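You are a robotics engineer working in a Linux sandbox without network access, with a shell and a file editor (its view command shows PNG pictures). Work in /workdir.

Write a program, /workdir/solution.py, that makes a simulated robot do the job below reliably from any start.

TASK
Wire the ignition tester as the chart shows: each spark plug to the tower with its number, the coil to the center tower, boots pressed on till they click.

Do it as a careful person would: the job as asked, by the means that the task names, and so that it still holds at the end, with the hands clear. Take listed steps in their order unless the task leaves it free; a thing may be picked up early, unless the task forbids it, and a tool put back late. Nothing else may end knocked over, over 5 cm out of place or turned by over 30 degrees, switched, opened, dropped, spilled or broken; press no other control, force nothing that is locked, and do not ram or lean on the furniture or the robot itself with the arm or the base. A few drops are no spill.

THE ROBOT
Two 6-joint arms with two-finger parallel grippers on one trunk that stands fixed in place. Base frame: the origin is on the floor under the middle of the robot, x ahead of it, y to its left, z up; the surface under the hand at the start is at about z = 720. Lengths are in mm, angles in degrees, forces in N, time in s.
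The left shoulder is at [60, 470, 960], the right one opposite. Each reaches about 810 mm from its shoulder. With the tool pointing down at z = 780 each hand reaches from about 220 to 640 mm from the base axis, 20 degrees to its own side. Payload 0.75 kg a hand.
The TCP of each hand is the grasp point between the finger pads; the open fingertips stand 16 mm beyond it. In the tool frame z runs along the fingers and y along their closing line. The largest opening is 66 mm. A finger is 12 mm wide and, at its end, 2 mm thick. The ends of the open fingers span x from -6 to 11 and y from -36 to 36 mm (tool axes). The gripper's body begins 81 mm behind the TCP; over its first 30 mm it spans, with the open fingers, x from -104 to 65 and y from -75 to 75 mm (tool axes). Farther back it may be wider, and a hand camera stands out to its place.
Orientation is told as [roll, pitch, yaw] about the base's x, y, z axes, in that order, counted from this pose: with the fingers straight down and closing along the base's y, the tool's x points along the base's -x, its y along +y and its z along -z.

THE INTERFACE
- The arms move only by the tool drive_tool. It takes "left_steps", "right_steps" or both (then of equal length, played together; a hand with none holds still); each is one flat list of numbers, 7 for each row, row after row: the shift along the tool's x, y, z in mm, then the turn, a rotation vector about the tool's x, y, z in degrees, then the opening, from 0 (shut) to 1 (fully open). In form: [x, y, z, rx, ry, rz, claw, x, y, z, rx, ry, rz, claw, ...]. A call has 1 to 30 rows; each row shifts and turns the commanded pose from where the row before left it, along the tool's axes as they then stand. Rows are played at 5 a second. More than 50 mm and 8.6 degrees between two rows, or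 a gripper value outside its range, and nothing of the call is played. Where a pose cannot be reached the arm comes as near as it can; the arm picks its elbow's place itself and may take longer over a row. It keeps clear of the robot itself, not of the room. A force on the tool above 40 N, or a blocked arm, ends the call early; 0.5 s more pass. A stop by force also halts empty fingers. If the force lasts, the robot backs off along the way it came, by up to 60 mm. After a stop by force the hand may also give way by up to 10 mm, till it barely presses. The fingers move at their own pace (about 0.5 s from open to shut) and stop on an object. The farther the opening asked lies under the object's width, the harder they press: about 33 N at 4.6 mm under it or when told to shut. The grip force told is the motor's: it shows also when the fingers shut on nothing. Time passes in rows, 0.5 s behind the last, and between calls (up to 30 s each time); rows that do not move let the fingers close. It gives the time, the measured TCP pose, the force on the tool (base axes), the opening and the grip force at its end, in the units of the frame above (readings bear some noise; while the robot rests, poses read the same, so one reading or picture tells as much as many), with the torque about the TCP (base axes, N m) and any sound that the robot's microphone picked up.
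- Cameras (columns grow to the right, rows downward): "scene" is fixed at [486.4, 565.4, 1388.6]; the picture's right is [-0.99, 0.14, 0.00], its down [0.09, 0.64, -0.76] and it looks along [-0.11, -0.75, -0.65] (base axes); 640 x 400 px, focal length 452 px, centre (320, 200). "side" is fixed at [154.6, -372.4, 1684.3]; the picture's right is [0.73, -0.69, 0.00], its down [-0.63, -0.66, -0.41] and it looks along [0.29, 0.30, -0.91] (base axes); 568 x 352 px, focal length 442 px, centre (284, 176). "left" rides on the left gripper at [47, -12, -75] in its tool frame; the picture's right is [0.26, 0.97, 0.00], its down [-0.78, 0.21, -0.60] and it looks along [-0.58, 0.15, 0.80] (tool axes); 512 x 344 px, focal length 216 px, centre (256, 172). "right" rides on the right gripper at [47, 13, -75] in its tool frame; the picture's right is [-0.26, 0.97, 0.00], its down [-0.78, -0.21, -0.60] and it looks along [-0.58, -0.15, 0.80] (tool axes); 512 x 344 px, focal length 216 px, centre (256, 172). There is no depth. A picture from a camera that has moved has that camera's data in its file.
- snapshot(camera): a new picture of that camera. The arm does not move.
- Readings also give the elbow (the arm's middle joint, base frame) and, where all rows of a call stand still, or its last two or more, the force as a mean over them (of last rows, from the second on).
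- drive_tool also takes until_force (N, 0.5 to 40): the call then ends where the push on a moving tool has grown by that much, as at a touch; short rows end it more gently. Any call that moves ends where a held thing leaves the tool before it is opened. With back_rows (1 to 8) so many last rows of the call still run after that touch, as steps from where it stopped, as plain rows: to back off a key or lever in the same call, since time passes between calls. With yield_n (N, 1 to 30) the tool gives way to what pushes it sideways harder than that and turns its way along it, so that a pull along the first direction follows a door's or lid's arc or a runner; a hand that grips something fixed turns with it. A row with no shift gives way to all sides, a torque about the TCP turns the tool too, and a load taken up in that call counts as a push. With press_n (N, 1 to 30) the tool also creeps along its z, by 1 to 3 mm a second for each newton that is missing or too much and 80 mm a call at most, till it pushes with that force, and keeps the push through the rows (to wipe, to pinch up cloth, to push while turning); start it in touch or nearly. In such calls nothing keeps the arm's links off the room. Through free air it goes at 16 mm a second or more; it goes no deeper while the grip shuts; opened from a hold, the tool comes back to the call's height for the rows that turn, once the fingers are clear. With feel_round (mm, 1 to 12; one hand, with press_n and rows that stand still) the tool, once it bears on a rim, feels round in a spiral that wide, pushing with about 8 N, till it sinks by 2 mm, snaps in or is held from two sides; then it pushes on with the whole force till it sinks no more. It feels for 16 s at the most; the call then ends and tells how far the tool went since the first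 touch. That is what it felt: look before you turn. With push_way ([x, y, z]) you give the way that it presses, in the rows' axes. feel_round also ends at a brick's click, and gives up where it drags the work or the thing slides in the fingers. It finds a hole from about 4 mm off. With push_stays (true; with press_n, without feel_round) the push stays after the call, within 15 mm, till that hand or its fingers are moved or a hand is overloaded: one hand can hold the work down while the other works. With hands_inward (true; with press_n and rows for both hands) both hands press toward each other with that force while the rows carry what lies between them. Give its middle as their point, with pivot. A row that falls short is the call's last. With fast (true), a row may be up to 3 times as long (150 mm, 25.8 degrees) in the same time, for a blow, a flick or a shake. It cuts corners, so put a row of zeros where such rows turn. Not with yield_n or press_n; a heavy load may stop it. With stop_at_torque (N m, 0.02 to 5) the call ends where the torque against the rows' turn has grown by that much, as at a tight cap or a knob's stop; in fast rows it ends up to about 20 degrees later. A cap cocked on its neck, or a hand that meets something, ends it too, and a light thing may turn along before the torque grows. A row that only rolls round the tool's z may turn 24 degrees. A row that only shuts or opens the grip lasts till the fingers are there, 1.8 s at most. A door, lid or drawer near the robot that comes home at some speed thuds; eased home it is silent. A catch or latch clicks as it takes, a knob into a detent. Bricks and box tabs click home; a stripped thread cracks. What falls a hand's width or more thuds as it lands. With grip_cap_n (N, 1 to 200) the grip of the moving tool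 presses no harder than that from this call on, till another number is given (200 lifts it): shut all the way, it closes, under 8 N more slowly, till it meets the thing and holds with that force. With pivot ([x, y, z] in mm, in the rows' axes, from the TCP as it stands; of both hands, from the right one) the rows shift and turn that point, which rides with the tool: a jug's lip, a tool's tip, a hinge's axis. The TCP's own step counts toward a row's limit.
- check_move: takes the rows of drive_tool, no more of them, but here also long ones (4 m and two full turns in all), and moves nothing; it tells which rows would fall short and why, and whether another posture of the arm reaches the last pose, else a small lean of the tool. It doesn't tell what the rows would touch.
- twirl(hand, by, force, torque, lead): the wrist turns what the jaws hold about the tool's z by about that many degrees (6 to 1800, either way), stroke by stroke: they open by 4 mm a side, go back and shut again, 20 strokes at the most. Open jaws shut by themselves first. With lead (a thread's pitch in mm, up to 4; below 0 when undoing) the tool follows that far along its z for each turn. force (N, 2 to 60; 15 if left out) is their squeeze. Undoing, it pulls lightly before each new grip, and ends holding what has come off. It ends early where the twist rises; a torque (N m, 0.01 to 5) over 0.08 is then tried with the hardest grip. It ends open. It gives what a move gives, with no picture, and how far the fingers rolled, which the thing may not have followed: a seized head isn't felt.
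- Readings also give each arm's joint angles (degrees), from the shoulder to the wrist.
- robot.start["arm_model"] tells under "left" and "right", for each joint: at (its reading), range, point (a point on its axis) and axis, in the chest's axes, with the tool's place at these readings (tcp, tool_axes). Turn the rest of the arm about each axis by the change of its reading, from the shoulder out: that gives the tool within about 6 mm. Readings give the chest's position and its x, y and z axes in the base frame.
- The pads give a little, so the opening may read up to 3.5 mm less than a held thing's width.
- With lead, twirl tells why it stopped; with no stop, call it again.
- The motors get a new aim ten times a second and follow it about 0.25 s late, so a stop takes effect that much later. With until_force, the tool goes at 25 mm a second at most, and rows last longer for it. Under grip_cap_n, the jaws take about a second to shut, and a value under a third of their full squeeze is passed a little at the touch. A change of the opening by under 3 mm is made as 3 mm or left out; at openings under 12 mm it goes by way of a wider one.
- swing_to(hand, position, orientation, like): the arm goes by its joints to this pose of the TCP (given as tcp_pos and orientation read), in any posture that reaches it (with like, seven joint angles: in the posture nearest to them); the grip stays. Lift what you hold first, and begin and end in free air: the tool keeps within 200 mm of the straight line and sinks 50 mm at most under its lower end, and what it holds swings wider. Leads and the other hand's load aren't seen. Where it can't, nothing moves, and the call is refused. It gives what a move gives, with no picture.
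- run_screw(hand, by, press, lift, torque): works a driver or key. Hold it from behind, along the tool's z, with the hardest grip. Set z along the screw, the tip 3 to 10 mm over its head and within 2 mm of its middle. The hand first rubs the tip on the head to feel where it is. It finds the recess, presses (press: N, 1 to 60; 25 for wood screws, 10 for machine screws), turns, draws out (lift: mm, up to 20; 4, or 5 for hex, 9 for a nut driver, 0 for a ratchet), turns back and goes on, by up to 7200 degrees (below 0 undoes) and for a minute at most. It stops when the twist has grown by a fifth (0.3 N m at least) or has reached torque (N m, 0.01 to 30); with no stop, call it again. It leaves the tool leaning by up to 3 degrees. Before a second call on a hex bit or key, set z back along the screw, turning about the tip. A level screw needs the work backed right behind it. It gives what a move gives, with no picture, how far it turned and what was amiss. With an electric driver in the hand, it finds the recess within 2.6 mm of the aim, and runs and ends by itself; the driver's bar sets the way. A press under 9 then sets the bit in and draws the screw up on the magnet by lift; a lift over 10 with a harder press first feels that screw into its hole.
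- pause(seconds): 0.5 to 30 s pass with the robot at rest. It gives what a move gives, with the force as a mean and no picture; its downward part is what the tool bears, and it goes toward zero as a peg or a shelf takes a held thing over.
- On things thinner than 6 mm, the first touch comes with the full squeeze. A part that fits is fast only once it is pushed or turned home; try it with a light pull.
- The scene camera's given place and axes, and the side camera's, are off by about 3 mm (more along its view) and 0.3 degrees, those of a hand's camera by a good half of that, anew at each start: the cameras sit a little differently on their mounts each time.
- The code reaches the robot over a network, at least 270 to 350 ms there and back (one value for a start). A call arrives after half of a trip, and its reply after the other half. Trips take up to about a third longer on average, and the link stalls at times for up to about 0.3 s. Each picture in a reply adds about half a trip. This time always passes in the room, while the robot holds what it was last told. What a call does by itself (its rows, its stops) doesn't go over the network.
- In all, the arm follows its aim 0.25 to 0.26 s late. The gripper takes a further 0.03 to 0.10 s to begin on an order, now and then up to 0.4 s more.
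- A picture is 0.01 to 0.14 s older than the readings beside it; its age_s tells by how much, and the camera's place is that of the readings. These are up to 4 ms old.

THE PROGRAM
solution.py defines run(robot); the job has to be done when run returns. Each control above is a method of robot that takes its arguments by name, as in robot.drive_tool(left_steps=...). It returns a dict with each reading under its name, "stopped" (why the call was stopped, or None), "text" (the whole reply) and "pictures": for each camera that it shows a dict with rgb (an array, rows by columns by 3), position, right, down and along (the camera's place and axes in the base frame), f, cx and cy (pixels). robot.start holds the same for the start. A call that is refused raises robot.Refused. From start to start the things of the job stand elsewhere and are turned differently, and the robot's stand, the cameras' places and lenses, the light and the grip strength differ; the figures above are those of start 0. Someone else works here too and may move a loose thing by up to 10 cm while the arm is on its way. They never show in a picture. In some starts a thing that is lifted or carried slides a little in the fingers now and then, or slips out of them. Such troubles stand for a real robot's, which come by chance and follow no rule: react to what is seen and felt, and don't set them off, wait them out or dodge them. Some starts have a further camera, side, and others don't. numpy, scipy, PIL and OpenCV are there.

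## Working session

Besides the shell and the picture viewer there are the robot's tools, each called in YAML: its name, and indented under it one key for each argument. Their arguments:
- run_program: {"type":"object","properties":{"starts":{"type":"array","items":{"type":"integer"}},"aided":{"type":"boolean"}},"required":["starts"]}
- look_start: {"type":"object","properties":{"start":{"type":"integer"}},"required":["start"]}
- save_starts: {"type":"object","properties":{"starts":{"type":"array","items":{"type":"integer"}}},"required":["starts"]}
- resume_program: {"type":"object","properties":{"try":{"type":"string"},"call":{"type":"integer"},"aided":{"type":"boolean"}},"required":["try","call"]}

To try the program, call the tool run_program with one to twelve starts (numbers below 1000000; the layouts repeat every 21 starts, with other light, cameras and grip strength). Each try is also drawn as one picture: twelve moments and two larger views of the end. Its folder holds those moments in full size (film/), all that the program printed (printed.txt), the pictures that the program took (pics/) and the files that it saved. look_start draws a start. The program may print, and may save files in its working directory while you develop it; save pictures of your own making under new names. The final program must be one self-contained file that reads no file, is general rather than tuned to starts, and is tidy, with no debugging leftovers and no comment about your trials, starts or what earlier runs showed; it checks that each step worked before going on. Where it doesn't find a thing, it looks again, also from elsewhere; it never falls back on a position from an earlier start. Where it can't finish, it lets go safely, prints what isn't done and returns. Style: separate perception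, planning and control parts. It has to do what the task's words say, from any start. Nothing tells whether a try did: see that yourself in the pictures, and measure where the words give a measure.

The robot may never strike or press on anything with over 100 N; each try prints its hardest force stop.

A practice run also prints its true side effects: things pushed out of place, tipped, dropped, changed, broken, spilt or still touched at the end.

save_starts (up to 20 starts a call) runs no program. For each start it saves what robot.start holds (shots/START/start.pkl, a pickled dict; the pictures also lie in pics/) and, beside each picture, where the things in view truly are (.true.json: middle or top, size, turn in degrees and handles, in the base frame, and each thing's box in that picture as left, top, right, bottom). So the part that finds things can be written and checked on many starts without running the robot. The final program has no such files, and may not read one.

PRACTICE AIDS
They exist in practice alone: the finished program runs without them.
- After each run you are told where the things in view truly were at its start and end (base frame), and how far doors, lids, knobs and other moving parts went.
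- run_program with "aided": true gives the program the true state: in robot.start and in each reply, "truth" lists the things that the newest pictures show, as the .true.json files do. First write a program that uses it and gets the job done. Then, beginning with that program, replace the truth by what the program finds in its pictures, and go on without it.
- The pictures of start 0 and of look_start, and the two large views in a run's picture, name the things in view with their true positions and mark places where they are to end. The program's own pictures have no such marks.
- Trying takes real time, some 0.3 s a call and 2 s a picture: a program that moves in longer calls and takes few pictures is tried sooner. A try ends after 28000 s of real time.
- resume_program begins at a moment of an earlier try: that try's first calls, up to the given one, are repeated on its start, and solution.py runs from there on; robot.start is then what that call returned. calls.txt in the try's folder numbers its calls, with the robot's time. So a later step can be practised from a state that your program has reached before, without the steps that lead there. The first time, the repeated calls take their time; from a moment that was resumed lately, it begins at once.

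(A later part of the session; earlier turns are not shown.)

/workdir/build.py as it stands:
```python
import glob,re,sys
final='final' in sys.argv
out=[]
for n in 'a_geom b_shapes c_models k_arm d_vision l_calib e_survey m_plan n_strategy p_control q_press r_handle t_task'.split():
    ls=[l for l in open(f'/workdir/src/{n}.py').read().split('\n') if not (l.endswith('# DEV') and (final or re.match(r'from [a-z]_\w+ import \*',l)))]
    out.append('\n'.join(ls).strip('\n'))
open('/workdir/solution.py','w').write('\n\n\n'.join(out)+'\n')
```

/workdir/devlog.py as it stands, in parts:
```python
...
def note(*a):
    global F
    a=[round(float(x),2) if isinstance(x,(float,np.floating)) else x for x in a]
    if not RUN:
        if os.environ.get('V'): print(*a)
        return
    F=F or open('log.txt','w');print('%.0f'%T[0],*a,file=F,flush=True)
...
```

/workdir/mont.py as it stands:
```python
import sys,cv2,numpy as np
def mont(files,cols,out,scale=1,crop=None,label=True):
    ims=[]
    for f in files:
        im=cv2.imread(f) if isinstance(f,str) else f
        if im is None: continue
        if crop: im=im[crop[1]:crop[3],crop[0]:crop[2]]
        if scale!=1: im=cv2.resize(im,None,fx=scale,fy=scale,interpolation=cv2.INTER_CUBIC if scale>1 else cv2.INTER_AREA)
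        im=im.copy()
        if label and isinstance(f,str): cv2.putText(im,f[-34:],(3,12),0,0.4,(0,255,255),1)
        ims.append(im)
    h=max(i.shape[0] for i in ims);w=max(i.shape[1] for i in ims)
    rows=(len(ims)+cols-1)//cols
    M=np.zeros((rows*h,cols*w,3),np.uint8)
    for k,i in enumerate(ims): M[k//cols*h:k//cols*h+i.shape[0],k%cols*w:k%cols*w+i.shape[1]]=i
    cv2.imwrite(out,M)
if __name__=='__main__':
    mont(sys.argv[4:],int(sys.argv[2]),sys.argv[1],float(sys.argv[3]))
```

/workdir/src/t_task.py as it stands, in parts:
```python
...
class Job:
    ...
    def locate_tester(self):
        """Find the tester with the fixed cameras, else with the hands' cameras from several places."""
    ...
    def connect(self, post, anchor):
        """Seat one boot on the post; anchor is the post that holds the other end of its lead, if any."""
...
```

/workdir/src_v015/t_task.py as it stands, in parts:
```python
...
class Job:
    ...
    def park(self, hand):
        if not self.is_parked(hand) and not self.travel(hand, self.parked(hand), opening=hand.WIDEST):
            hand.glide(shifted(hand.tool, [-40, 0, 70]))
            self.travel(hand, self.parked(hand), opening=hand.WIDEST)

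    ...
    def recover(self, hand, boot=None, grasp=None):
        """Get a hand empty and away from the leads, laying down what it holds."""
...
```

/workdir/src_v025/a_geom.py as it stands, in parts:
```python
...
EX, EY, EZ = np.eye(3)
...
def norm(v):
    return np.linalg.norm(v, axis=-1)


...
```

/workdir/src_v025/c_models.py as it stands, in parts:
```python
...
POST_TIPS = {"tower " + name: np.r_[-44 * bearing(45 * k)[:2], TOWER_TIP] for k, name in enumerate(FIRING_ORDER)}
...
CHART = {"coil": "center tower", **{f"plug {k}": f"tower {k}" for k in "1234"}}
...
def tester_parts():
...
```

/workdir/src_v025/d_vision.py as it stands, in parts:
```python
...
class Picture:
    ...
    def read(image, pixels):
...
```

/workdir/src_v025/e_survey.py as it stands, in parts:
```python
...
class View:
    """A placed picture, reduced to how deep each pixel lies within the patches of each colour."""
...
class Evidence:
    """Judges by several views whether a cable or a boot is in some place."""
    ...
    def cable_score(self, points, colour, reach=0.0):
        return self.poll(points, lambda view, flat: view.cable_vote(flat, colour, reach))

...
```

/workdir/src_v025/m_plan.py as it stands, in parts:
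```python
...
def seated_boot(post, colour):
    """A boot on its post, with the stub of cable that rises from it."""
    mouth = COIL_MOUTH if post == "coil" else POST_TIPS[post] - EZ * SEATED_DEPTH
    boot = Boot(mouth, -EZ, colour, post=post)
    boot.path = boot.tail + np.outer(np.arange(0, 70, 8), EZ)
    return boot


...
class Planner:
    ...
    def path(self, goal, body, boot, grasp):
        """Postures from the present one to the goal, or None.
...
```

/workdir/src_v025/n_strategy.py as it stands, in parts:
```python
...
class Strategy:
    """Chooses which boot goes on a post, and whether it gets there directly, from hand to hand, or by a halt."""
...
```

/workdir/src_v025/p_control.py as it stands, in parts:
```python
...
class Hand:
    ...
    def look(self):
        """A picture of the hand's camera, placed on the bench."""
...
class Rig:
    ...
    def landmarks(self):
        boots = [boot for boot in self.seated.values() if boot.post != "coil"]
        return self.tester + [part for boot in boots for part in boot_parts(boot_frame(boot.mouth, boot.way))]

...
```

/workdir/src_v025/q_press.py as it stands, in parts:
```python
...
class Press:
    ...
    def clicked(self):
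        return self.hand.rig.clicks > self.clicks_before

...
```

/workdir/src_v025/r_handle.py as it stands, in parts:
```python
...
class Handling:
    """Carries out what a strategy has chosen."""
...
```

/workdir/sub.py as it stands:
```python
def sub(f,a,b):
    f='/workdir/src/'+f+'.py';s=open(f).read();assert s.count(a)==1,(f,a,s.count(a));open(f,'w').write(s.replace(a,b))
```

```bash
cd /workdir && cat sub.py && cat > ed8.py <<'E'
from sub import sub
sub('e_survey','''    def settle(self, tail, way, colour, steps''','''    def lacks(self, boot):
        """Whether the views agree that no cable rises from where this boot was seated."""
        return self.cable_score(boot.tail + np.outer([6, 10, 14], EZ), boot.colour, 6.0).mean() < -0.4

    def settle(self, tail, way, colour, steps''')
sub('p_control','''{"coil": seated_boot("coil", "blue")}, [], []''','''{"coil": seated_boot("coil", "blue")}, [], {}''')
sub('p_control','self.seated, self.loose, self.unheard =','self.seated, self.loose, self.clicked =')
sub('p_control','''        self.seated[post] = seated_boot(post, boot.colour)
        self.unheard += [post] * (not clicked)
''','''        self.seated[post], self.clicked[post] = seated_boot(post, boot.colour), clicked
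''')
sub('p_control','''        self.tester = tester_parts()
''','''        self.clicked.update({p: True for p in self.seated})  # DEV
        self.tester = tester_parts()
''')
sub('t_task','''# Each post, with the post that holds the other end of its lead by then. The task sets no order; the cap is
# filled from the back to the front, because a seated boot bars the fingers' way to the towers behind it.
STEPS = [("plug 3", None), ("tower 3", "plug 3"), ("plug 2", None), ("tower 2", "plug 2"), ("center tower", "coil"),
         ("plug 4", None), ("tower 4", "plug 4"), ("plug 1", None), ("tower 1", "plug 1")]
if os.path.exists("/workdir/dev_steps.txt"): STEPS = eval(open("/workdir/dev_steps.txt").read())  # DEV
''','''# The task sets no order for the leads. The cap is filled from the back to the front,
# because a seated boot bars the fingers' way to the towers behind it.
ORDER = ["plug 3", "plug 2", "coil", "plug 4", "plug 1"]
if os.path.exists("/workdir/dev_steps.txt"): ORDER = eval(open("/workdir/dev_steps.txt").read())  # DEV
''')
sub('t_task','''    def survey(self, targets=()):
        """Look at the bench from both hands and the fixed cameras, more closely at the targets, and find all leads."""
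''','''    def look_round(self, targets=()):
        """Views of the bench from both hands and the fixed cameras, with closer ones of the targets."""
''')
sub('t_task','''                views.append(View(picture, rig.landmarks() + arms))
        rig.loose =''','''                views.append(View(picture, rig.landmarks() + arms))
        return views

    def survey(self, targets=()):
        """Check that the seated boots are still on their posts, and find all leads."""
        rig, views = self.rig, self.look_round(targets)
        for post in [post for post in POST_TIPS if post in rig.seated and Evidence(views).lacks(rig.seated[post])]:
            print(f"{post}: its boot has come off")
            note("SETBACK", post, "came off")  # DEV
            del rig.seated[post]
        rig.loose =''')
sub('t_task','''            self.survey(targets + strategy.halts[-2:])
''','''            self.survey(targets + strategy.halts[-2:])
            if strategy.anchor not in (None, *rig.seated):
                return None
''')
sub('t_task','''    def connect(self, post, anchor):
        """Seat one boot on the post; anchor is the post that holds the other end of its lead, if any."""
        strategy = Strategy(self.rig, post, anchor)
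        handling = Handling(self.rig, strategy)
        for _ in range(self.ROUNDS):
            try:
''','''    def connect(self, post, partner):
        """Seat a boot on the post if it is bare: the other end of its partner's lead, or else an end of a new one."""
        strategy = Strategy(self.rig, post, partner if partner in self.rig.seated else None)
        handling = Handling(self.rig, strategy)
        for _ in range(self.ROUNDS):
            if post in self.rig.seated:
                break
            try:
''')
sub('t_task','''                handling.recover()
            if post in self.rig.seated:
                break

    def run(self):
        """Returns what is not done."""
        rig = self.rig
        self.locate_tester()
        for post, anchor in STEPS * 2:
            if post not in rig.seated and (anchor is None or anchor in rig.seated):
                self.connect(post, anchor)
        for hand in rig.hands:
            rig.park(hand)
        return ([f"no boot on {post}" for post, _ in STEPS if post not in rig.seated]
                + [f"no click from {post}" for post in rig.unheard])
''','''                handling.recover()

    def wire(self, source, tower):
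        """Put one lead on; once more if its first boot comes off before the second is on."""
        for _ in range(2):
            self.connect(source, tower)
            if source not in self.rig.seated:
                break
            self.connect(tower, source)
            if source in self.rig.seated:
                break

    def run(self):
        """Wire all leads, look the work over and make good what is missing. Returns what is not done."""
        rig, posts = self.rig, [post for ends in CHART.items() for post in ends if post in POST_TIPS]
        self.locate_tester()
        for _ in range(2):
            for source in ORDER:
                self.wire(source, CHART[source])
            with contextlib.suppress(Setback):
                self.survey()
            if all(post in rig.seated for post in posts):
                break
            if os.path.exists("/workdir/dev_steps.txt"): break  # DEV
        for hand in rig.hands:
            rig.park(hand)
        return [f"no click from {post}" if post in rig.seated else f"no boot on {post}"
                for post in posts if post not in rig.seated or not rig.clicked[post]]
''')
E
python ed8.py && python build.py && python -c "import solution" && grep -n "unheard\|STEPS" src/*.py *.py | grep -v "^ed\|^t[0-9]" | head; awk 'length>120 && !/# DEV$/' src/*.py; sed -n '1,200p' src/t_task.py | grep -v "# DEV" | sed -n '62,150p'
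```

```text
def sub(f,a,b):
    f='/workdir/src/'+f+'.py';s=open(f).read();assert s.count(a)==1,(f,a,s.count(a));open(f,'w').write(s.replace(a,b))
                        views.append(view)
            rig.park(hand)
        if len(views) < 3:
            self.locate_tester()
            raise Setback("the hands' cameras did not see the tester where it was")
        arms = [part for hand in rig.hands for part in hand.solids()]
        for name in rig.fixed_cameras:
            picture = rig.picture(name)
            if place_fixed_camera(picture, rig.hands[0].calibration.origin(), rig.landmarks(), arms):
                views.append(View(picture, rig.landmarks() + arms))
        return views

    def survey(self, targets=()):
        """Check that the seated boots are still on their posts, and find all leads."""
        rig, views = self.rig, self.look_round(targets)
        for post in [post for post in POST_TIPS if post in rig.seated and Evidence(views).lacks(rig.seated[post])]:
            print(f"{post}: its boot has come off")
            del rig.seated[post]
        rig.loose = Survey(views, list(rig.seated.values())).boots

    def find_plan(self, strategy):
        """Survey the bench and choose what to do; look again from other sides while the boot is in doubt."""
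        targets, rig = [], self.rig
        for looks in range(1, self.LOOKS + 1):
            self.survey(targets + strategy.halts[-2:])
            if strategy.anchor not in (None, *rig.seated):
                return None
            boots = strategy.candidates()
            clear = any(strategy.is_certain(boot) and (boot.score > 0.7 or looks > 1) for boot in boots)
            plan = strategy.choose() if clear or boots and looks == self.LOOKS else None
            if plan:
                return plan
            targets = [rig.seated[strategy.anchor].path[-1]] if strategy.anchor else []
            targets = targets + LEAD_ENDS if looks > 1 or not targets else targets
        print(f"{strategy.post}: the boot for it is " + ("out of reach" if boots else "not found"))

    def connect(self, post, partner):
        """Seat a boot on the post if it is bare: the other end of its partner's lead, or else an end of a new one."""
        strategy = Strategy(self.rig, post, partner if partner in self.rig.seated else None)
        handling = Handling(self.rig, strategy)
        for _ in range(self.ROUNDS):
            if post in self.rig.seated:
                break
            try:
                plan = self.find_plan(strategy)
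                if plan is None:
                    break
                handling.carry_out(plan)
            except Setback as setback:
                print(f"{post}: {setback}")
                handling.recover()

    def wire(self, source, tower):
        """Put one lead on; once more if its first boot comes off before the second is on."""
        for _ in range(2):
            self.connect(source, tower)
            if source not in self.rig.seated:
                break
            self.connect(tower, source)
            if source in self.rig.seated:
                break

    def run(self):
        """Wire all leads, look the work over and make good what is missing. Returns what is not done."""
        rig, posts = self.rig, [post for ends in CHART.items() for post in ends if post in POST_TIPS]
        self.locate_tester()
        for _ in range(2):
            for source in ORDER:
                self.wire(source, CHART[source])
            with contextlib.suppress(Setback):
                self.survey()
            if all(post in rig.seated for post in posts):
                break
        for hand in rig.hands:
            rig.park(hand)
        return [f"no click from {post}" if post in rig.seated else f"no boot on {post}"
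                for post in posts if post not in rig.seated or not rig.clicked[post]]


def run(robot):
    try:
        faults = Job(robot).run()
    except Setback as setback:
        faults = [str(setback)]
    print("Not done: " + ", ".join(faults) if faults else "Done: all nine boots clicked home.")
```

```bash
cd /workdir && cat > ed9.py <<'E'
from sub import sub
sub('t_task','''        """Seat a boot on the post if it is bare: the other end of its partner's lead, or else an end of a new one."""
''','''        """Seat a boot on the post if it is bare: the other end of its partner's lead, or else an end of a new one.

        Whatever goes wrong, the hands are emptied and the next round begins with a new look.
        """
''')
sub('t_task','''            except Setback as setback:
                print(f"{post}: {setback}")
''','''            except Exception as setback:
                print(f"{post}: {setback}")
                if not isinstance(setback, Setback): import traceback; print("CRASH", traceback.format_exc())  # DEV
''')
sub('t_task','''            with contextlib.suppress(Setback):
                self.survey()
''','''            with contextlib.suppress(Setback):
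                self.inspect(self.look_round())
''')
sub('t_task','''    def survey(self, targets=()):
        """Check that the seated boots are still on their posts, and find all leads."""
        rig, views = self.rig, self.look_round(targets)
        for post in [post for post in POST_TIPS if post in rig.seated and Evidence(views).lacks(rig.seated[post])]:
            print(f"{post}: its boot has come off")
            note("SETBACK", post, "came off")  # DEV
            del rig.seated[post]
''','''    def inspect(self, views):
        """Check that the boots are still on their posts; a post that has lost its boot counts as bare again."""
        seated = self.rig.seated
        note("stubs", *[Evidence(views).cable_score(b.tail + np.outer([6, 10, 14], EZ), b.colour, 6.0).mean() for b in seated.values()])  # DEV
        for post in [post for post in POST_TIPS if post in seated and Evidence(views).lacks(seated[post])]:
            print(f"{post}: its boot has come off")
            note("SETBACK", post, "came off")  # DEV
            del seated[post]

    def survey(self, targets=()):
        """Find all leads."""
        rig, views = self.rig, self.look_round(targets)
        self.inspect(views)
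''')
E
python ed9.py && python build.py && python -c "import solution" && grep -n "heard\| plan " runs/030_start110/log.txt | cut -c1-100 | head -8; grep -n "path" runs/030_start110/log.txt | awk -F'[: ]' '$2>140 && $2<230' | cut -c1-100 | head; awk '$2>150 && $2<200' runs/030_start110/calls.txt | tr '\n' ';' | cut -c1-900
```

```text
35:35 plan plug 3 right [-148. -270.   14.] direct 3.79  [-147.9 -263.7   14.5]
69:93    ! ['heard: snap']
98:133 plan tower 3 left [-141.    4.   26.] direct 2.72  [-140.     2.    31.7]
125:182    ! ['heard: snap']
159:222 plan plug 2 right [ -89. -379.    9.] direct 3.03  [ -89.4 -372.7    9. ]
187:271    ! ['heard: snap']
217:318 plan tower 2 right [-85. 107.  25.] direct 6.76  [-83.7 103.3  29.4]
245:369    ! ['heard: snap']
99:142 path 0 0.0 True [21, -19, 110, 1, 89, 20] [68, 52, 74, -42, 41, 56]
107:156 path 5 0.0 True [65, 53, 64, -33, 46, 46] [69, 39, 64, -35, 54, 52] [51, 50, 52, -34, 38, 45
129:193 path 0 0.0 True [55, 36, 87, -65, 26, 84] [60, 23, 64, 0, 92, 40]
131:198 path 0 0.0 True [60, 25, 63, -1, 93, 40] [60, -21, 121, -15, 58, 35]
133:201 path 0 0.0 True [60, -21, 121, -15, 58, 35] [37, 6, 87, 8, 80, -55]
135:204 path 0 0.0 True [37, 6, 88, 8, 79, -55] [21, -19, 110, 0, 89, 21]
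136:208 path 0 0.0 True [21, -19, 109, 0, 89, 21] [49, 26, 62, -2, 93, 30]
138:211 path 0 0.0 True [49, 25, 63, -2, 93, 30] [31, -7, 96, -2, 91, 31]
140:214 path 0 0.0 True [31, -6, 95, -2, 91, 31] [9, -7, 98, 8, 87, -81]
142:218 path 0 0.0 True [9, -7, 98, 8, 88, -81] [21, -19, 110, 0, 89, 21]
77 151.0 s drive_tool;78 152.3 s drive_tool;79 153.9 s drive_tool;80 155.6 s drive_tool;81 159.4 s drive_tool;82 159.8 s snapshot;83 161.9 s drive_tool;84 163.2 s drive_tool;85 163.5 s snapshot;86 165.4 s drive_tool;87 166.7 s drive_tool;88 168.0 s drive_tool;89 170.1 s drive_tool;90 171.6 s drive_tool;91 173.1 s drive_tool;92 174.6 s drive_tool;93 176.0 s drive_tool;94 177.5 s drive_tool;95 179.1 s drive_tool;96 180.6 s drive_tool;97 182.1 s drive_tool;98 183.5 s drive_tool;99 185.0 s drive_tool;100 186.7 s drive_tool;101 189.3 s drive_tool;102 190.9 s drive_tool;103 192.8 s drive_tool;104 196.1 s drive_tool;105 197.8 s drive_tool;106 198.1 s snapshot;
```

```bash
cd /workdir && echo '["plug 2"]' > dev_steps.txt && echo '[("plug 3",0),("tower 3",0),("plug 2",0)]' > dev_seated.txt && cat devlog.py
```

```text
import os,pickle,time,numpy as np
np.set_printoptions(precision=1,suppress=True,linewidth=220)
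F=None;T=[0];N={}
RUN='/runs/' in os.getcwd()
def note(*a):
    global F
    a=[round(float(x),2) if isinstance(x,(float,np.floating)) else x for x in a]
    if not RUN:
        if os.environ.get('V'): print(*a)
        return
    F=F or open('log.txt','w');print('%.0f'%T[0],*a,file=F,flush=True)
def rebuild(name):
    import solution
    return object.__new__(getattr(solution,name))
class P(pickle.Pickler):
    def reducer_override(self,obj):
        if type(obj).__module__=='<run_path>': return rebuild,(type(obj).__name__,),obj.__dict__
        return NotImplemented
def keep(name,obj):
    if RUN:
        N[name]=N.get(name,0)+1
        with open('%s%02d.pkl'%(name,N[name]),'wb') as f: P(f).dump(obj)
```

resume_program:
  try: "030_start110"
  call: 105

```text
start 110: the program ran to its end; ended at 448 s after 128 calls; force stops 0; side effects: none; picture: runs/031_start110/film.png
truly, at the start (base frame, mm): plug lead middle [332.0, -128.0, 725.0]; lead boot middle [327.0, 96.0, 729.0], turned 1.0 degrees; lead boot middle [335.0, -352.0, 729.0], turned 1.0 degrees; plug lead middle [383.0, -103.0, 725.0]; lead boot middle [379.0, 121.0, 729.0], turned 1.0 degrees; lead boot middle [385.0, -327.0, 729.0], turned 1.0 degrees; plug lead middle [428.0, -212.0, 725.0]; lead boot middle [410.0, 11.0, 729.0], turned 4.0 degrees; lead boot middle [445.0, -436.0, 729.0], turned 4.0 degrees; plug lead middle [450.0, -90.0, 725.0]; lead boot middle [452.0, 134.0, 729.0], turned 0.0 degrees; lead boot middle [451.0, -314.0, 729.0], turned 0.0 degrees; coil lead middle [537.0, 160.0, 816.0]; lead boot middle [528.0, 94.0, 865.0], turned -89.0 degrees; lead boot middle [413.0, 188.0, 729.0], turned -91.0 degrees; green-banded pushrod middle [515.0, -543.0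, 809.0], turned -89.0 degrees
truly, at the end (base frame, mm): plug lead middle [550.0, -173.0, 947.0]; lead boot middle [561.0, -87.0, 860.0], turned 89.0 degrees; lead boot middle [532.0, -236.0, 806.0], turned -156.0 degrees; plug lead middle [556.0, -161.0, 933.0]; lead boot middle [560.0, -25.0, 860.0], turned 57.0 degrees; lead boot middle [532.0, -286.0, 808.0], turned -128.0 degrees; plug lead middle [428.0, -212.0, 725.0]; lead boot middle [410.0, 11.0, 729.0], turned 4.0 degrees; lead boot middle [445.0, -436.0, 729.0], turned 4.0 degrees; plug lead middle [450.0, -90.0, 725.0]; lead boot middle [452.0, 134.0, 729.0], turned 0.0 degrees; lead boot middle [451.0, -314.0, 729.0], turned 0.0 degrees; coil lead middle [537.0, 160.0, 816.0]; lead boot middle [528.0, 94.0, 865.0], turned -89.0 degrees; lead boot middle [413.0, 188.0, 729.0], turned -91.0 degrees; thumb screw middle [467.0, 513.0, 844.0], turned -89.0 degrees
plug 2: its boot has come off
Not done: no boot on center tower, no boot on plug 1, no boot on tower 1, no boot on plug 4, no boot on tower 4
```

```bash
cd /workdir && rm -f dev_steps.txt dev_seated.txt && cp -r src src_v026 && python build.py final && python -c "import solution" && wc solution.py && grep -n "DEV\|note(\|keep(\|/workdir\|\bos\.\|\bsys\.\|open(\|truth" solution.py; awk 'length>120' solution.py | wc -l; python -m pyflakes solution.py 2>&1 | head -5; grep -n "#" solution.py | grep -v -- "-----" | cut -c1-140
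```

```text
  2366  15344 124644 solution.py
0
python3.13: No module named pyflakes
18:# Geometry. Poses are 4 x 4 matrices, lengths are in mm, angles in degrees.
99:# Models of the tester, the leads and the robot.
100:#
101:# The bench frame has its origin on the table under the middle of the
102:# distributor cap, x toward the chart, y toward the coil and z up.
304:# Perception: where the tester, the hands, the cables and the boots are.
1022:# Planning: which boot to take, and how. Nothing in this part moves the robot.
1619:# Control: moving the arms, handling the leads and pressing the boots on.
2214:# The job.
2217:# The task sets no order for the leads. The cap is filled from the back to the front,
2218:# because a seated boot bars the fingers' way to the towers behind it.
```

run_program:
  starts: [210,211,212,213,214,216,218,219,223,224,225,230]

```text
start 210: the program ran to its end; ended at 845 s after 463 calls; force stops 0; side effects: none; picture: runs/032_start210/film.png
truly, at the start (base frame, mm): plug lead middle [402.0, -151.0, 729.0]; lead boot middle [514.0, 40.0, 735.0], turned 138.0 degrees; lead boot middle [337.0, -363.0, 729.0], turned -12.0 degrees; plug lead middle [382.0, -42.0, 725.0]; lead boot middle [338.0, 177.0, 729.0], turned 13.0 degrees; lead boot middle [393.0, -264.0, 729.0], turned -2.0 degrees; plug lead middle [404.0, -178.0, 725.0]; lead boot middle [400.0, 46.0, 729.0], turned 1.0 degrees; lead boot middle [407.0, -402.0, 729.0], turned 0.0 degrees; plug lead middle [456.0, -110.0, 725.0]; lead boot middle [460.0, 114.0, 729.0], turned -1.0 degrees; lead boot middle [455.0, -334.0, 729.0], turned -1.0 degrees; coil lead middle [539.0, 157.0, 816.0]; lead boot middle [528.0, 92.0, 865.0], turned -91.0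 degrees; lead boot middle [416.0, 189.0, 729.0], turned -92.0 degrees; dented float middle [499.0, 392.0, 730.0], turned -91.0 degrees
truly, at the end (base frame, mm): plug lead middle [548.0, -167.0, 933.0]; lead boot middle [557.0, -28.0, 860.0], turned -42.0 degrees; lead boot middle [520.0, -288.0, 806.0], turned -89.0 degrees; plug lead middle [530.0, -226.0, 937.0]; lead boot middle [524.0, -102.0, 860.0], turned 86.0 degrees; lead boot middle [519.0, -338.0, 806.0], turned -138.0 degrees; plug lead middle [543.0, -172.0, 947.0]; lead boot middle [556.0, -90.0, 860.0], turned 84.0 degrees; lead boot middle [521.0, -239.0, 806.0], turned -138.0 degrees; plug lead middle [511.0, -132.0, 948.0]; lead boot middle [482.0, -57.0, 860.0], turned 57.0 degrees; lead boot middle [523.0, -189.0, 806.0], turned -170.0 degrees; coil lead middle [535.0, 47.0, 893.0]; lead boot middle [528.0, 92.0, 865.0], turned -91.0 degrees; lead boot middle [525.0, -58.0, 860.0], turned -88.0 degrees; thumb screw middle [481.0, 513.0, 844.0], turned -91.0 degrees
Done: all nine boots clicked home.

start 211: the program ran to its end; ended at 1133 s after 582 calls; force stops 0; side effects: none; picture: runs/032_start211/film.png
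truly, at the start (base frame, mm): plug lead middle [339.0, -113.0, 725.0]; lead boot middle [356.0, 111.0, 729.0], turned -5.0 degrees; lead boot middle [319.0, -336.0, 729.0], turned -6.0 degrees; plug lead middle [386.0, -108.0, 725.0]; lead boot middle [403.0, 115.0, 729.0], turned -5.0 degrees; lead boot middle [367.0, -331.0, 729.0], turned -5.0 degrees; plug lead middle [369.0, -178.0, 728.0]; lead boot middle [432.0, 37.0, 730.0], turned -28.0 degrees; lead boot middle [322.0, -397.0, 729.0], turned -11.0 degrees; plug lead middle [562.0, -120.0, 730.0]; lead boot middle [474.0, 73.0, 729.0], turned -172.0 degrees; lead boot middle [731.0, -255.0, 729.0], turned 61.0 degrees; coil lead middle [563.0, 139.0, 816.0]; lead boot middle [548.0, 75.0, 865.0], turned -95.0 degrees; lead boot middle [442.0, 179.0, 729.0], turned -96.0 degrees; dented float middle [537.0, 376.0, 730.0], turned -95.0 degrees
truly, at the end (base frame, mm): plug lead middle [546.0, -192.0, 948.0]; lead boot middle [564.0, -108.0, 860.0], turned 110.0 degrees; lead boot middle [521.0, -255.0, 808.0], turned -140.0 degrees; plug lead middle [531.0, -242.0, 937.0]; lead boot middle [532.0, -119.0, 860.0], turned 99.0 degrees; lead boot middle [513.0, -354.0, 806.0], turned -130.0 degrees; plug lead middle [553.0, -183.0, 932.0]; lead boot middle [569.0, -47.0, 860.0], turned 39.0 degrees; lead boot middle [517.0, -304.0, 806.0], turned -154.0 degrees; plug lead middle [505.0, -153.0, 948.0]; lead boot middle [492.0, -71.0, 860.0], turned -141.0 degrees; lead boot middle [525.0, -205.0, 806.0], turned -6.0 degrees; coil lead middle [551.0, 32.0, 889.0]; lead boot middle [548.0, 75.0, 865.0], turned -95.0 degrees; lead boot middle [536.0, -75.0, 860.0], turned -92.0 degrees; thumb screw middle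 [526.0, 498.0, 844.0], turned -95.0 degrees
plug 2: the lead slipped out of the fingers
Done: all nine boots clicked home.

start 212: the program ran to its end; ended at 904 s after 488 calls; force stops 0; side effects: none; picture: runs/032_start212/film.png
truly, at the start (base frame, mm): plug lead middle [323.0, -221.0, 725.0]; lead boot middle [345.0, 2.0, 729.0], turned -6.0 degrees; lead boot middle [298.0, -443.0, 729.0], turned -6.0 degrees; plug lead middle [363.0, -112.0, 725.0]; lead boot middle [374.0, 111.0, 729.0], turned -3.0 degrees; lead boot middle [351.0, -336.0, 729.0], turned -3.0 degrees; plug lead middle [395.0, -218.0, 725.0]; lead boot middle [417.0, 5.0, 729.0], turned -6.0 degrees; lead boot middle [374.0, -441.0, 729.0], turned -6.0 degrees; plug lead middle [441.0, -144.0, 725.0]; lead boot middle [458.0, 79.0, 729.0], turned -4.0 degrees; lead boot middle [427.0, -368.0, 729.0], turned -4.0 degrees; coil lead middle [556.0, 107.0, 816.0]; lead boot middle [541.0, 42.0, 865.0], turned -95.0 degrees; lead boot middle [435.0, 146.0, 729.0], turned -96.0 degrees; green-banded pushrod middle [468.0, -590.0, 809.0], turned -95.0 degrees
truly, at the end (base frame, mm): plug lead middle [542.0, -228.0, 947.0]; lead boot middle [557.0, -141.0, 860.0], turned 37.0 degrees; lead boot middle [514.0, -287.0, 806.0], turned -154.0 degrees; plug lead middle [548.0, -217.0, 931.0]; lead boot middle [562.0, -79.0, 860.0], turned 94.0 degrees; lead boot middle [509.0, -337.0, 806.0], turned -159.0 degrees; plug lead middle [524.0, -279.0, 937.0]; lead boot middle [525.0, -151.0, 860.0], turned 11.0 degrees; lead boot middle [505.0, -387.0, 806.0], turned -129.0 degrees; plug lead middle [508.0, -178.0, 949.0]; lead boot middle [484.0, -104.0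, 860.0], turned 87.0 degrees; lead boot middle [517.0, -237.0, 808.0], turned -175.0 degrees; coil lead middle [551.0, -14.0, 909.0]; lead boot middle [541.0, 42.0, 865.0], turned -95.0 degrees; lead boot middle [528.0, -107.0, 860.0], turned -104.0 degrees; thumb screw middle [520.0, 465.0, 844.0], turned -95.0 degrees
Done: all nine boots clicked home.

start 213: the program ran to its end; ended at 962 s after 495 calls; force stops 0; side effects: none; picture: runs/032_start213/film.png
truly, at the start (base frame, mm): plug lead middle [324.0, -56.0, 725.0]; lead boot middle [321.0, 168.0, 729.0], turned 1.0 degrees; lead boot middle [325.0, -280.0, 729.0], turned 1.0 degrees; plug lead middle [372.0, -65.0, 725.0]; lead boot middle [366.0, 159.0, 729.0], turned 1.0 degrees; lead boot middle [374.0, -289.0, 729.0], turned 1.0 degrees; plug lead middle [404.0, -119.0, 725.0]; lead boot middle [400.0, 105.0, 729.0], turned 1.0 degrees; lead boot middle [408.0, -343.0, 729.0], turned 1.0 degrees; plug lead middle [442.0, -67.0, 725.0]; lead boot middle [438.0, 157.0, 729.0], turned 1.0 degrees; lead boot middle [448.0, -291.0, 729.0], turned 1.0 degrees; coil lead middle [524.0, 199.0, 816.0]; lead boot middle [515.0, 133.0, 865.0], turned -89.0 degrees; lead boot middle [399.0, 226.0, 729.0], turned -90.0 degrees
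truly, at the end (base frame, mm): plug lead middle [546.0, -123.0, 932.0]; lead boot middle [548.0, 14.0, 860.0], turned 50.0 degrees; lead boot middle [522.0, -247.0, 806.0], turned -132.0 degrees; plug lead middle [531.0, -186.0, 937.0]; lead boot middle [518.0, -62.0, 860.0], turned 79.0 degrees; lead boot middle [523.0, -297.0, 806.0], turned -124.0 degrees; plug lead middle [542.0, -130.0, 947.0]; lead boot middle [549.0, -48.0, 860.0], turned 86.0 degrees; lead boot middle [521.0, -197.0, 806.0], turned -153.0 degrees; plug lead middle [505.0, -92.0, 948.0]; lead boot middle [474.0, -18.0, 860.0], turned 64.0 degrees; lead boot middle [520.0, -147.0, 806.0], turned -170.0 degrees; coil lead middle [522.0, 90.0, 888.0]; lead boot middle [515.0, 133.0, 865.0], turned -89.0 degrees; lead boot middle [517.0, -17.0, 860.0], turned -87.0 degrees; solid lifter middle [369.0, -527.0, 763.0], turned -89.0 degrees
Done: all nine boots clicked home.

start 214: the program ran to its end; ended at 995 s after 519 calls; force stops 0; side effects: none; picture: runs/032_start214/film.png
truly, at the start (base frame, mm): plug lead middle [345.0, -178.0, 725.0]; lead boot middle [347.0, 46.0, 729.0], turned -1.0 degrees; lead boot middle [341.0, -402.0, 729.0], turned -1.0 degrees; plug lead middle [376.0, -90.0, 725.0]; lead boot middle [388.0, 133.0, 729.0], turned -3.0 degrees; lead boot middle [361.0, -314.0, 729.0], turned -3.0 degrees; plug lead middle [418.0, -176.0, 725.0]; lead boot middle [418.0, 48.0, 729.0], turned 0.0 degrees; lead boot middle [419.0, -400.0, 729.0], turned 0.0 degrees; plug lead middle [436.0, -103.0, 725.0]; lead boot middle [439.0, 121.0, 729.0], turned -1.0 degrees; lead boot middle [435.0, -327.0, 729.0], turned -1.0 degrees; coil lead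 middle [548.0, 160.0, 816.0]; lead boot middle [534.0, 95.0, 865.0], turned -93.0 degrees; lead boot middle [426.0, 197.0, 729.0], turned -95.0 degrees; green-banded pushrod middle [476.0, -538.0, 809.0], turned -93.0 degrees
truly, at the end (base frame, mm): plug lead middle [546.0, -164.0, 932.0]; lead boot middle [558.0, -25.0, 860.0], turned 68.0 degrees; lead boot middle [511.0, -284.0, 806.0], turned -132.0 degrees; plug lead middle [540.0, -171.0, 946.0]; lead boot middle [554.0, -87.0, 860.0], turned 134.0 degrees; lead boot middle [514.0, -234.0, 806.0], turned 171.0 degrees; plug lead middle [522.0, -220.0, 938.0]; lead boot middle [522.0, -98.0, 860.0], turned 60.0 degrees; lead boot middle [509.0, -334.0, 806.0], turned -129.0 degrees; plug lead middle [507.0, -126.0, 948.0]; lead boot middle [481.0, -52.0, 860.0], turned 55.0 degrees; lead boot middle [517.0, -184.0, 806.0], turned -171.0 degrees; coil lead middle [547.0, 34.0, 911.0]; lead boot middle [534.0, 95.0, 865.0], turned -93.0 degrees; lead boot middle [525.0, -54.0, 860.0], turned -140.0 degrees; green-banded pushrod middle [476.0, -538.0, 809.0], turned -93.0 degrees
center tower: the way is blocked
Done: all nine boots clicked home.

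start 216: the program ran to its end; ended at 863 s after 465 calls; force stops 0; side effects: none; picture: runs/032_start216/film.png
truly, at the start (base frame, mm): plug lead middle [311.0, -152.0, 725.0]; lead boot middle [344.0, 69.0, 729.0], turned -9.0 degrees; lead boot middle [275.0, -373.0, 729.0], turned -9.0 degrees; plug lead middle [367.0, -114.0, 725.0]; lead boot middle [398.0, 108.0, 729.0], turned -8.0 degrees; lead boot middle [333.0, -336.0, 729.0], turned -8.0 degrees; plug lead middle [384.0, -217.0, 725.0]; lead boot middle [408.0, 6.0, 729.0], turned -6.0 degrees; lead boot middle [361.0, -439.0, 729.0], turned -6.0 degrees; plug lead middle [430.0, 1.0, 727.0]; lead boot middle [469.0, 221.0, 731.0], turned -25.0 degrees; lead boot middle [406.0, -222.0, 729.0], turned -4.0 degrees; coil lead middle [544.0, 120.0, 816.0]; lead boot middle [528.0, 55.0, 865.0], turned -96.0 degrees; lead boot middle [425.0, 163.0, 729.0], turned -98.0 degrees; green-banded pushrod middle [436.0, -575.0, 809.0], turned -96.0 degrees
truly, at the end (base frame, mm): plug lead middle [499.0, -264.0, 938.0]; lead boot middle [506.0, -137.0, 860.0], turned 3.0 degrees; lead boot middle [479.0, -372.0, 806.0], turned -139.0 degrees; plug lead middle [519.0, -210.0, 947.0]; lead boot middle [538.0, -128.0, 860.0], turned 80.0 degrees; lead boot middle [490.0, -272.0, 806.0], turned -144.0 degrees; plug lead middle [488.0, -162.0, 948.0]; lead boot middle [467.0, -88.0, 860.0], turned 46.0 degrees; lead boot middle [496.0, -223.0, 806.0], turned -143.0 degrees; plug lead middle [525.0, -201.0, 932.0]; lead boot middle [545.0, -66.0, 860.0], turned 16.0 degrees; lead boot middle [485.0, -322.0, 806.0], turned -136.0 degrees; coil lead middle [534.0, 4.0, 903.0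]; lead boot middle [528.0, 55.0, 865.0], turned -96.0 degrees; lead boot middle [511.0, -93.0, 860.0], turned -94.0 degrees; thumb screw middle [519.0, 479.0, 844.0], turned -96.0 degrees
Done: all nine boots clicked home.

start 218: the program ran to its end; ended at 846 s after 466 calls; force stops 0; side effects: none; picture: runs/032_start218/film.png
truly, at the start (base frame, mm): plug lead middle [337.0, -100.0, 725.0]; lead boot middle [307.0, 122.0, 729.0], turned 7.0 degrees; lead boot middle [364.0, -322.0, 729.0], turned 7.0 degrees; plug lead middle [376.0, -8.0, 725.0]; lead boot middle [346.0, 214.0, 729.0], turned 7.0 degrees; lead boot middle [404.0, -230.0, 729.0], turned 7.0 degrees; plug lead middle [418.0, -79.0, 725.0]; lead boot middle [392.0, 143.0, 729.0], turned 7.0 degrees; lead boot middle [443.0, -302.0, 729.0], turned 7.0 degrees; plug lead middle [433.0, -8.0, 725.0]; lead boot middle [400.0, 214.0, 729.0], turned 9.0 degrees; lead boot middle [468.0, -229.0, 729.0], turned 9.0 degrees; coil lead middle [504.0, 262.0, 816.0]; lead boot middle [503.0, 196.0, 865.0], turned -83.0 degrees; lead boot middle [378.0, 276.0, 729.0], turned -84.0 degrees; green-banded pushrod middle [561.0, -438.0, 809.0], turned -83.0 degrees
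truly, at the end (base frame, mm): plug lead middle [549.0, -120.0, 937.0]; lead boot middle [526.0, 3.0, 860.0], turned 79.0 degrees; lead boot middle [555.0, -231.0, 807.0], turned -152.0 degrees; plug lead middle [558.0, -55.0, 932.0]; lead boot middle [548.0, 81.0, 860.0], turned 98.0 degrees; lead boot middle [549.0, -181.0, 806.0], turned -179.0 degrees; plug lead middle [516.0, -26.0, 948.0]; lead boot middle [478.0, 42.0, 860.0], turned 65.0 degrees; lead boot middle [537.0, -82.0, 807.0], turned -162.0 degrees; plug lead middle [554.0, -63.0, 947.0]; lead boot middle [555.0, 20.0, 860.0], turned 60.0 degrees; lead boot middle [543.0, -132.0, 806.0], turned -144.0 degrees; coil lead middle [514.0, 154.0, 888.0]; lead boot middle [503.0, 196.0, 865.0], turned -83.0 degrees; lead boot middle [521.0, 47.0, 860.0], turned -81.0 degrees; thumb screw middle [396.0, 606.0, 844.0], turned -83.0 degrees
Done: all nine boots clicked home.

start 219: the program ran to its end; ended at 1046 s after 565 calls; force stops 0; side effects: none; picture: runs/032_start219/film.png
truly, at the start (base frame, mm): plug lead middle [357.0, -121.0, 725.0]; lead boot middle [356.0, 103.0, 729.0], turned 0.0 degrees; lead boot middle [355.0, -345.0, 729.0], turned 0.0 degrees; plug lead middle [390.0, -66.0, 725.0]; lead boot middle [389.0, 158.0, 729.0], turned 0.0 degrees; lead boot middle [388.0, -290.0, 729.0], turned 0.0 degrees; plug lead middle [422.0, -121.0, 725.0]; lead boot middle [422.0, 103.0, 729.0], turned 0.0 degrees; lead boot middle [421.0, -345.0, 729.0], turned 0.0 degrees; plug lead middle [439.0, -54.0, 725.0]; lead boot middle [433.0, 170.0, 729.0], turned 2.0 degrees; lead boot middle [448.0, -278.0, 729.0], turned 2.0 degrees; coil lead middle [547.0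, 194.0, 816.0]; lead boot middle [537.0, 129.0, 865.0], turned -90.0 degrees; lead boot middle [423.0, 224.0, 729.0], turned -91.0 degrees
truly, at the end (base frame, mm): plug lead middle [566.0, -127.0, 932.0]; lead boot middle [568.0, 10.0, 860.0], turned 63.0 degrees; lead boot middle [536.0, -251.0, 808.0], turned -134.0 degrees; plug lead middle [546.0, -188.0, 937.0]; lead boot middle [537.0, -65.0, 860.0], turned 85.0 degrees; lead boot middle [536.0, -301.0, 806.0], turned -126.0 degrees; plug lead middle [561.0, -136.0, 947.0]; lead boot middle [568.0, -52.0, 860.0], turned 60.0 degrees; lead boot middle [537.0, -201.0, 806.0], turned -154.0 degrees; plug lead middle [523.0, -94.0, 948.0]; lead boot middle [493.0, -21.0, 860.0], turned 95.0 degrees; lead boot middle [537.0, -151.0, 806.0], turned -168.0 degrees; coil lead middle [548.0, 77.0, 910.0]; lead boot middle [537.0, 129.0, 865.0], turned -90.0 degrees; lead boot middle [537.0, -21.0, 860.0], turned -177.0 degrees; thumb screw middle [482.0, 549.0, 844.0], turned -90.0 degrees
center tower: the way is blocked
Done: all nine boots clicked home.

start 223: the program ran to its end; ended at 947 s after 538 calls; force stops 0; side effects: none; picture: runs/032_start223/film.png
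truly, at the start (base frame, mm): plug lead middle [317.0, -162.0, 724.0]; lead boot middle [293.0, 59.0, 715.0], turned -18.0 degrees; lead boot middle [319.0, -386.0, 729.0], turned -3.0 degrees; plug lead middle [354.0, -52.0, 725.0]; lead boot middle [348.0, 172.0, 729.0], turned 4.0 degrees; lead boot middle [353.0, -276.0, 729.0], turned 1.0 degrees; plug lead middle [386.0, -175.0, 725.0]; lead boot middle [407.0, 48.0, 729.0], turned -5.0 degrees; lead boot middle [365.0, -398.0, 729.0], turned -5.0 degrees; plug lead middle [440.0, -109.0, 725.0]; lead boot middle [460.0, 114.0, 729.0], turned -5.0 degrees; lead boot middle [423.0, -332.0, 729.0], turned -5.0 degrees; coil lead middle [556.0, 153.0, 816.0]; lead boot middle [541.0, 88.0, 865.0], turned -95.0 degrees; lead boot middle [435.0, 192.0, 729.0], turned -96.0 degrees; green-banded pushrod middle [471.0, -545.0, 809.0], turned -94.0 degrees
truly, at the end (base frame, mm): plug lead middle [548.0, -166.0, 931.0]; lead boot middle [563.0, -33.0, 860.0], turned 125.0 degrees; lead boot middle [511.0, -291.0, 806.0], turned -135.0 degrees; plug lead middle [524.0, -229.0, 938.0]; lead boot middle [526.0, -106.0, 860.0], turned 59.0 degrees; lead boot middle [507.0, -340.0, 806.0], turned -142.0 degrees; plug lead middle [541.0, -176.0, 947.0]; lead boot middle [558.0, -95.0, 860.0], turned 81.0 degrees; lead boot middle [515.0, -241.0, 806.0], turned -154.0 degrees; plug lead middle [509.0, -133.0, 948.0]; lead boot middle [485.0, -58.0, 860.0], turned 47.0 degrees; lead boot middle [519.0, -191.0, 806.0], turned -154.0 degrees; coil lead middle [544.0, 46.0, 890.0]; lead boot middle [541.0, 88.0, 865.0], turned -94.0 degrees; lead boot middle [529.0, -61.0, 860.0], turned -92.0 degrees; thumb screw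 middle [518.0, 511.0, 844.0], turned -95.0 degrees
Done: all nine boots clicked home.

start 224: the program ran to its end; ended at 890 s after 476 calls; force stops 0; side effects: none; picture: runs/032_start224/film.png
truly, at the start (base frame, mm): plug lead middle [342.0, -62.0, 725.0]; lead boot middle [348.0, 162.0, 729.0], turned -2.0 degrees; lead boot middle [333.0, -286.0, 729.0], turned -2.0 degrees; plug lead middle [356.0, -143.0, 725.0]; lead boot middle [368.0, 81.0, 729.0], turned -3.0 degrees; lead boot middle [341.0, -366.0, 729.0], turned -3.0 degrees; plug lead middle [399.0, -202.0, 725.0]; lead boot middle [413.0, 22.0, 729.0], turned -4.0 degrees; lead boot middle [384.0, -425.0, 729.0], turned -4.0 degrees; plug lead middle [440.0, -139.0, 725.0]; lead boot middle [460.0, 84.0, 729.0], turned -5.0 degrees; lead boot middle [422.0, -363.0, 729.0], turned -5.0 degrees; coil lead middle [555.0, 113.0, 816.0]; lead boot middle [539.0, 48.0, 865.0], turned -95.0 degrees; lead boot middle [434.0, 152.0, 729.0], turned -96.0 degrees; dented float middle [529.0, 350.0, 730.0], turned -95.0 degrees
truly, at the end (base frame, mm): plug lead middle [522.0, -271.0, 937.0]; lead boot middle [523.0, -146.0, 860.0], turned 70.0 degrees; lead boot middle [503.0, -380.0, 807.0], turned -142.0 degrees; plug lead middle [542.0, -210.0, 932.0]; lead boot middle [560.0, -74.0, 860.0], turned 30.0 degrees; lead boot middle [507.0, -331.0, 806.0], turned -142.0 degrees; plug lead middle [537.0, -215.0, 947.0]; lead boot middle [555.0, -135.0, 860.0], turned 84.0 degrees; lead boot middle [511.0, -281.0, 806.0], turned -155.0 degrees; plug lead middle [505.0, -173.0, 948.0]; lead boot middle [483.0, -98.0, 860.0], turned 44.0 degrees; lead boot middle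 [516.0, -231.0, 806.0], turned -175.0 degrees; coil lead middle [543.0, 3.0, 892.0]; lead boot middle [539.0, 48.0, 865.0], turned -95.0 degrees; lead boot middle [527.0, -101.0, 860.0], turned -101.0 degrees; thumb screw middle [519.0, 471.0, 844.0], turned -95.0 degrees
Done: all nine boots clicked home.

start 225: the program ran to its end; ended at 955 s after 500 calls; force stops 0; side effects: none; picture: runs/032_start225/film.png
truly, at the start (base frame, mm): plug lead middle [363.0, -264.0, 725.0]; lead boot middle [380.0, -41.0, 729.0], turned -5.0 degrees; lead boot middle [343.0, -487.0, 729.0], turned -5.0 degrees; plug lead middle [416.0, -189.0, 725.0]; lead boot middle [428.0, 34.0, 729.0], turned -3.0 degrees; lead boot middle [401.0, -413.0, 729.0], turned -3.0 degrees; plug lead middle [442.0, -268.0, 725.0]; lead boot middle [471.0, -45.0, 729.0], turned -8.0 degrees; lead boot middle [413.0, -490.0, 729.0], turned -8.0 degrees; plug lead middle [487.0, -167.0, 725.0]; lead boot middle [517.0, 55.0, 729.0], turned -7.0 degrees; lead boot middle [459.0, -390.0, 729.0], turned -7.0 degrees; coil lead middle [604.0, 72.0, 816.0]; lead boot middle [588.0, 7.0, 865.0], turned -95.0 degrees; lead boot middle [483.0, 112.0, 729.0], turned -96.0 degrees; green-banded pushrod middle [512.0, -625.0, 809.0], turned -95.0 degrees
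truly, at the end (base frame, mm): plug lead middle [590.0, -253.0, 931.0]; lead boot middle [609.0, -114.0, 860.0], turned 114.0 degrees; lead boot middle [554.0, -371.0, 806.0], turned -166.0 degrees; plug lead middle [568.0, -309.0, 937.0]; lead boot middle [571.0, -186.0, 860.0], turned 69.0 degrees; lead boot middle [550.0, -421.0, 806.0], turned -131.0 degrees; plug lead middle [585.0, -257.0, 947.0]; lead boot middle [603.0, -176.0, 860.0], turned 67.0 degrees; lead boot middle [559.0, -321.0, 806.0], turned -166.0 degrees; plug lead middle [554.0, -213.0, 948.0]; lead boot middle [531.0, -138.0, 860.0], turned 63.0 degrees; lead boot middle [563.0, -272.0, 806.0], turned -160.0 degrees; coil lead middle [600.0, -61.0, 908.0]; lead boot middle [588.0, 7.0, 865.0], turned -95.0 degrees; lead boot middle [575.0, -142.0, 860.0], turned 67.0 degrees; thumb screw middle [570.0, 431.0, 844.0], turned -95.0 degrees
Done: all nine boots clicked home.

start 230: the program ran to its end; ended at 872 s after 495 calls; force stops 0; side effects: none; picture: runs/032_start230/film.png
truly, at the start (base frame, mm): plug lead middle [298.0, -215.0, 725.0]; lead boot middle [325.0, 8.0, 729.0], turned -7.0 degrees; lead boot middle [269.0, -437.0, 729.0], turned -7.0 degrees; plug lead middle [346.0, -77.0, 725.0]; lead boot middle [365.0, 146.0, 729.0], turned -5.0 degrees; lead boot middle [323.0, -300.0, 729.0], turned -5.0 degrees; plug lead middle [363.0, -172.0, 725.0]; lead boot middle [401.0, 49.0, 729.0], turned -10.0 degrees; lead boot middle [326.0, -393.0, 729.0], turned -10.0 degrees; plug lead middle [422.0, -155.0, 725.0]; lead boot middle [458.0, 66.0, 729.0], turned -9.0 degrees; lead boot middle [388.0, -376.0, 729.0], turned -9.0 degrees; coil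 lead middle [542.0, 114.0, 816.0]; lead boot middle [525.0, 50.0, 865.0], turned -97.0 degrees; lead boot middle [423.0, 158.0, 729.0], turned -98.0 degrees; green-banded pushrod middle [431.0, -579.0, 809.0], turned -97.0 degrees
truly, at the end (base frame, mm): plug lead middle [496.0, -267.0, 938.0]; lead boot middle [502.0, -143.0, 860.0], turned 59.0 degrees; lead boot middle [475.0, -377.0, 807.0], turned -131.0 degrees; plug lead middle [516.0, -216.0, 947.0]; lead boot middle [534.0, -133.0, 860.0], turned 81.0 degrees; lead boot middle [486.0, -278.0, 806.0], turned -145.0 degrees; plug lead middle [522.0, -206.0, 932.0]; lead boot middle [542.0, -72.0, 860.0], turned 34.0 degrees; lead boot middle [481.0, -327.0, 807.0], turned -144.0 degrees; plug lead middle [483.0, -171.0, 948.0]; lead boot middle [463.0, -94.0, 860.0], turned 13.0 degrees; lead boot middle [492.0, -228.0, 806.0], turned -147.0 degrees; coil lead middle [527.0, 6.0, 892.0]; lead boot middle [525.0, 50.0, 865.0], turned -97.0 degrees; lead boot middle [507.0, -99.0, 860.0], turned -98.0 degrees; thumb screw middle [518.0, 474.0, 844.0], turned -97.0 degrees
plug 2: the lead slipped out of the fingers
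Done: all nine boots clicked home.
```

```bash
cd /workdir && cat > chk.py <<'E'
import numpy as np
D={210:[(528,92),(525,-58),(557,-28,520,-288),(524,-102,519,-338),(556,-90,521,-239),(482,-57,523,-189)],
211:[(548,75),(536,-75),(564,-108,521,-255),(532,-119,513,-354),(569,-47,517,-304),(492,-71,525,-205)],
212:[(541,42),(528,-107),(557,-141,514,-287),(562,-79,509,-337),(525,-151,505,-387),(484,-104,517,-237)],
213:[(515,133),(517,-17),(548,14,522,-247),(518,-62,523,-297),(549,-48,521,-197),(474,-18,520,-147)],
214:[(534,95),(525,-54),(558,-25,511,-284),(554,-87,514,-234),(522,-98,509,-334),(481,-52,517,-184)],
216:[(528,55),(511,-93),(506,-137,479,-372),(538,-128,490,-272),(467,-88,496,-223),(545,-66,485,-322)],
218:[(503,196),(521,47),(526,3,555,-231),(548,81,549,-181),(478,42,537,-82),(555,20,543,-132)],
219:[(537,129),(537,-21),(568,10,536,-251),(537,-65,536,-301),(568,-52,537,-201),(493,-21,537,-151)],
223:[(541,88),(529,-61),(563,-33,511,-291),(526,-106,507,-340),(558,-95,515,-241),(485,-58,519,-191)],
224:[(539,48),(527,-101),(523,-146,503,-380),(560,-74,507,-331),(555,-135,511,-281),(483,-98,516,-231)],
225:[(588,7),(575,-142),(609,-114,554,-371),(571,-186,550,-421),(603,-176,559,-321),(531,-138,563,-272)],
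230:[(525,50),(507,-99),(502,-143,475,-377),(534,-133,486,-278),(542,-72,481,-327),(463,-94,492,-228)]}
T={n:-44*np.array([np.cos(np.radians(45*k)),np.sin(np.radians(45*k))]) for k,n in enumerate("15426378")}
for s,(coil,c,*L) in D.items():
    c=np.array(c,float);y=(coil-c)/np.linalg.norm(coil-c);R=np.array([[y[1],-y[0]],y]);o=[]
    for l in L:
        t,p=R@(l[:2]-c),R@(l[2:]-c);o.append((round((-p[1]-129.5)/50)+1,int(min(T,key=lambda n:np.linalg.norm(T[n]-t)))))
    print(s,sorted(o),'coil-centre %.0f'%np.linalg.norm(coil-c))
E
python chk.py; ls runs/032_start219/pics | sort -n | tail -8; python - <<'E'
import glob
from mont import mont
fs=[]
for r in ('219','211'):
    a=sorted(glob.glob(f'/workdir/runs/032_start{r}/pics/*.png'),key=lambda f:int(f.split('/')[-1].split('_')[0]))[-8:]
    fs+=[[f for f in a if 'scene' in f][-1],[f for f in a if 'right' in f][-3],[f for f in a if 'right' in f][-2]]
mont(fs,3,'/workdir/v/m.png',1.0)
E
```

```text
210 [(1, 1), (2, 2), (3, 3), (4, 4)] coil-centre 150
211 [(1, 1), (2, 2), (3, 3), (4, 4)] coil-centre 150
212 [(1, 1), (2, 2), (3, 3), (4, 4)] coil-centre 150
213 [(1, 1), (2, 2), (3, 3), (4, 4)] coil-centre 150
214 [(1, 1), (2, 2), (3, 3), (4, 4)] coil-centre 149
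216 [(1, 1), (2, 2), (3, 3), (4, 4)] coil-centre 149
218 [(1, 1), (2, 2), (3, 3), (4, 4)] coil-centre 150
219 [(1, 1), (2, 2), (3, 3), (4, 4)] coil-centre 150
223 [(1, 1), (2, 2), (3, 3), (4, 4)] coil-centre 149
224 [(1, 1), (2, 2), (3, 3), (4, 4)] coil-centre 149
225 [(1, 1), (2, 2), (3, 3), (4, 4)] coil-centre 150
230 [(1, 1), (2, 2), (3, 3), (4, 4)] coil-centre 150
610_right.json
610_right.png
612_right.json
612_right.png
614_scene.json
614_scene.png
615_side.json
615_side.png
```

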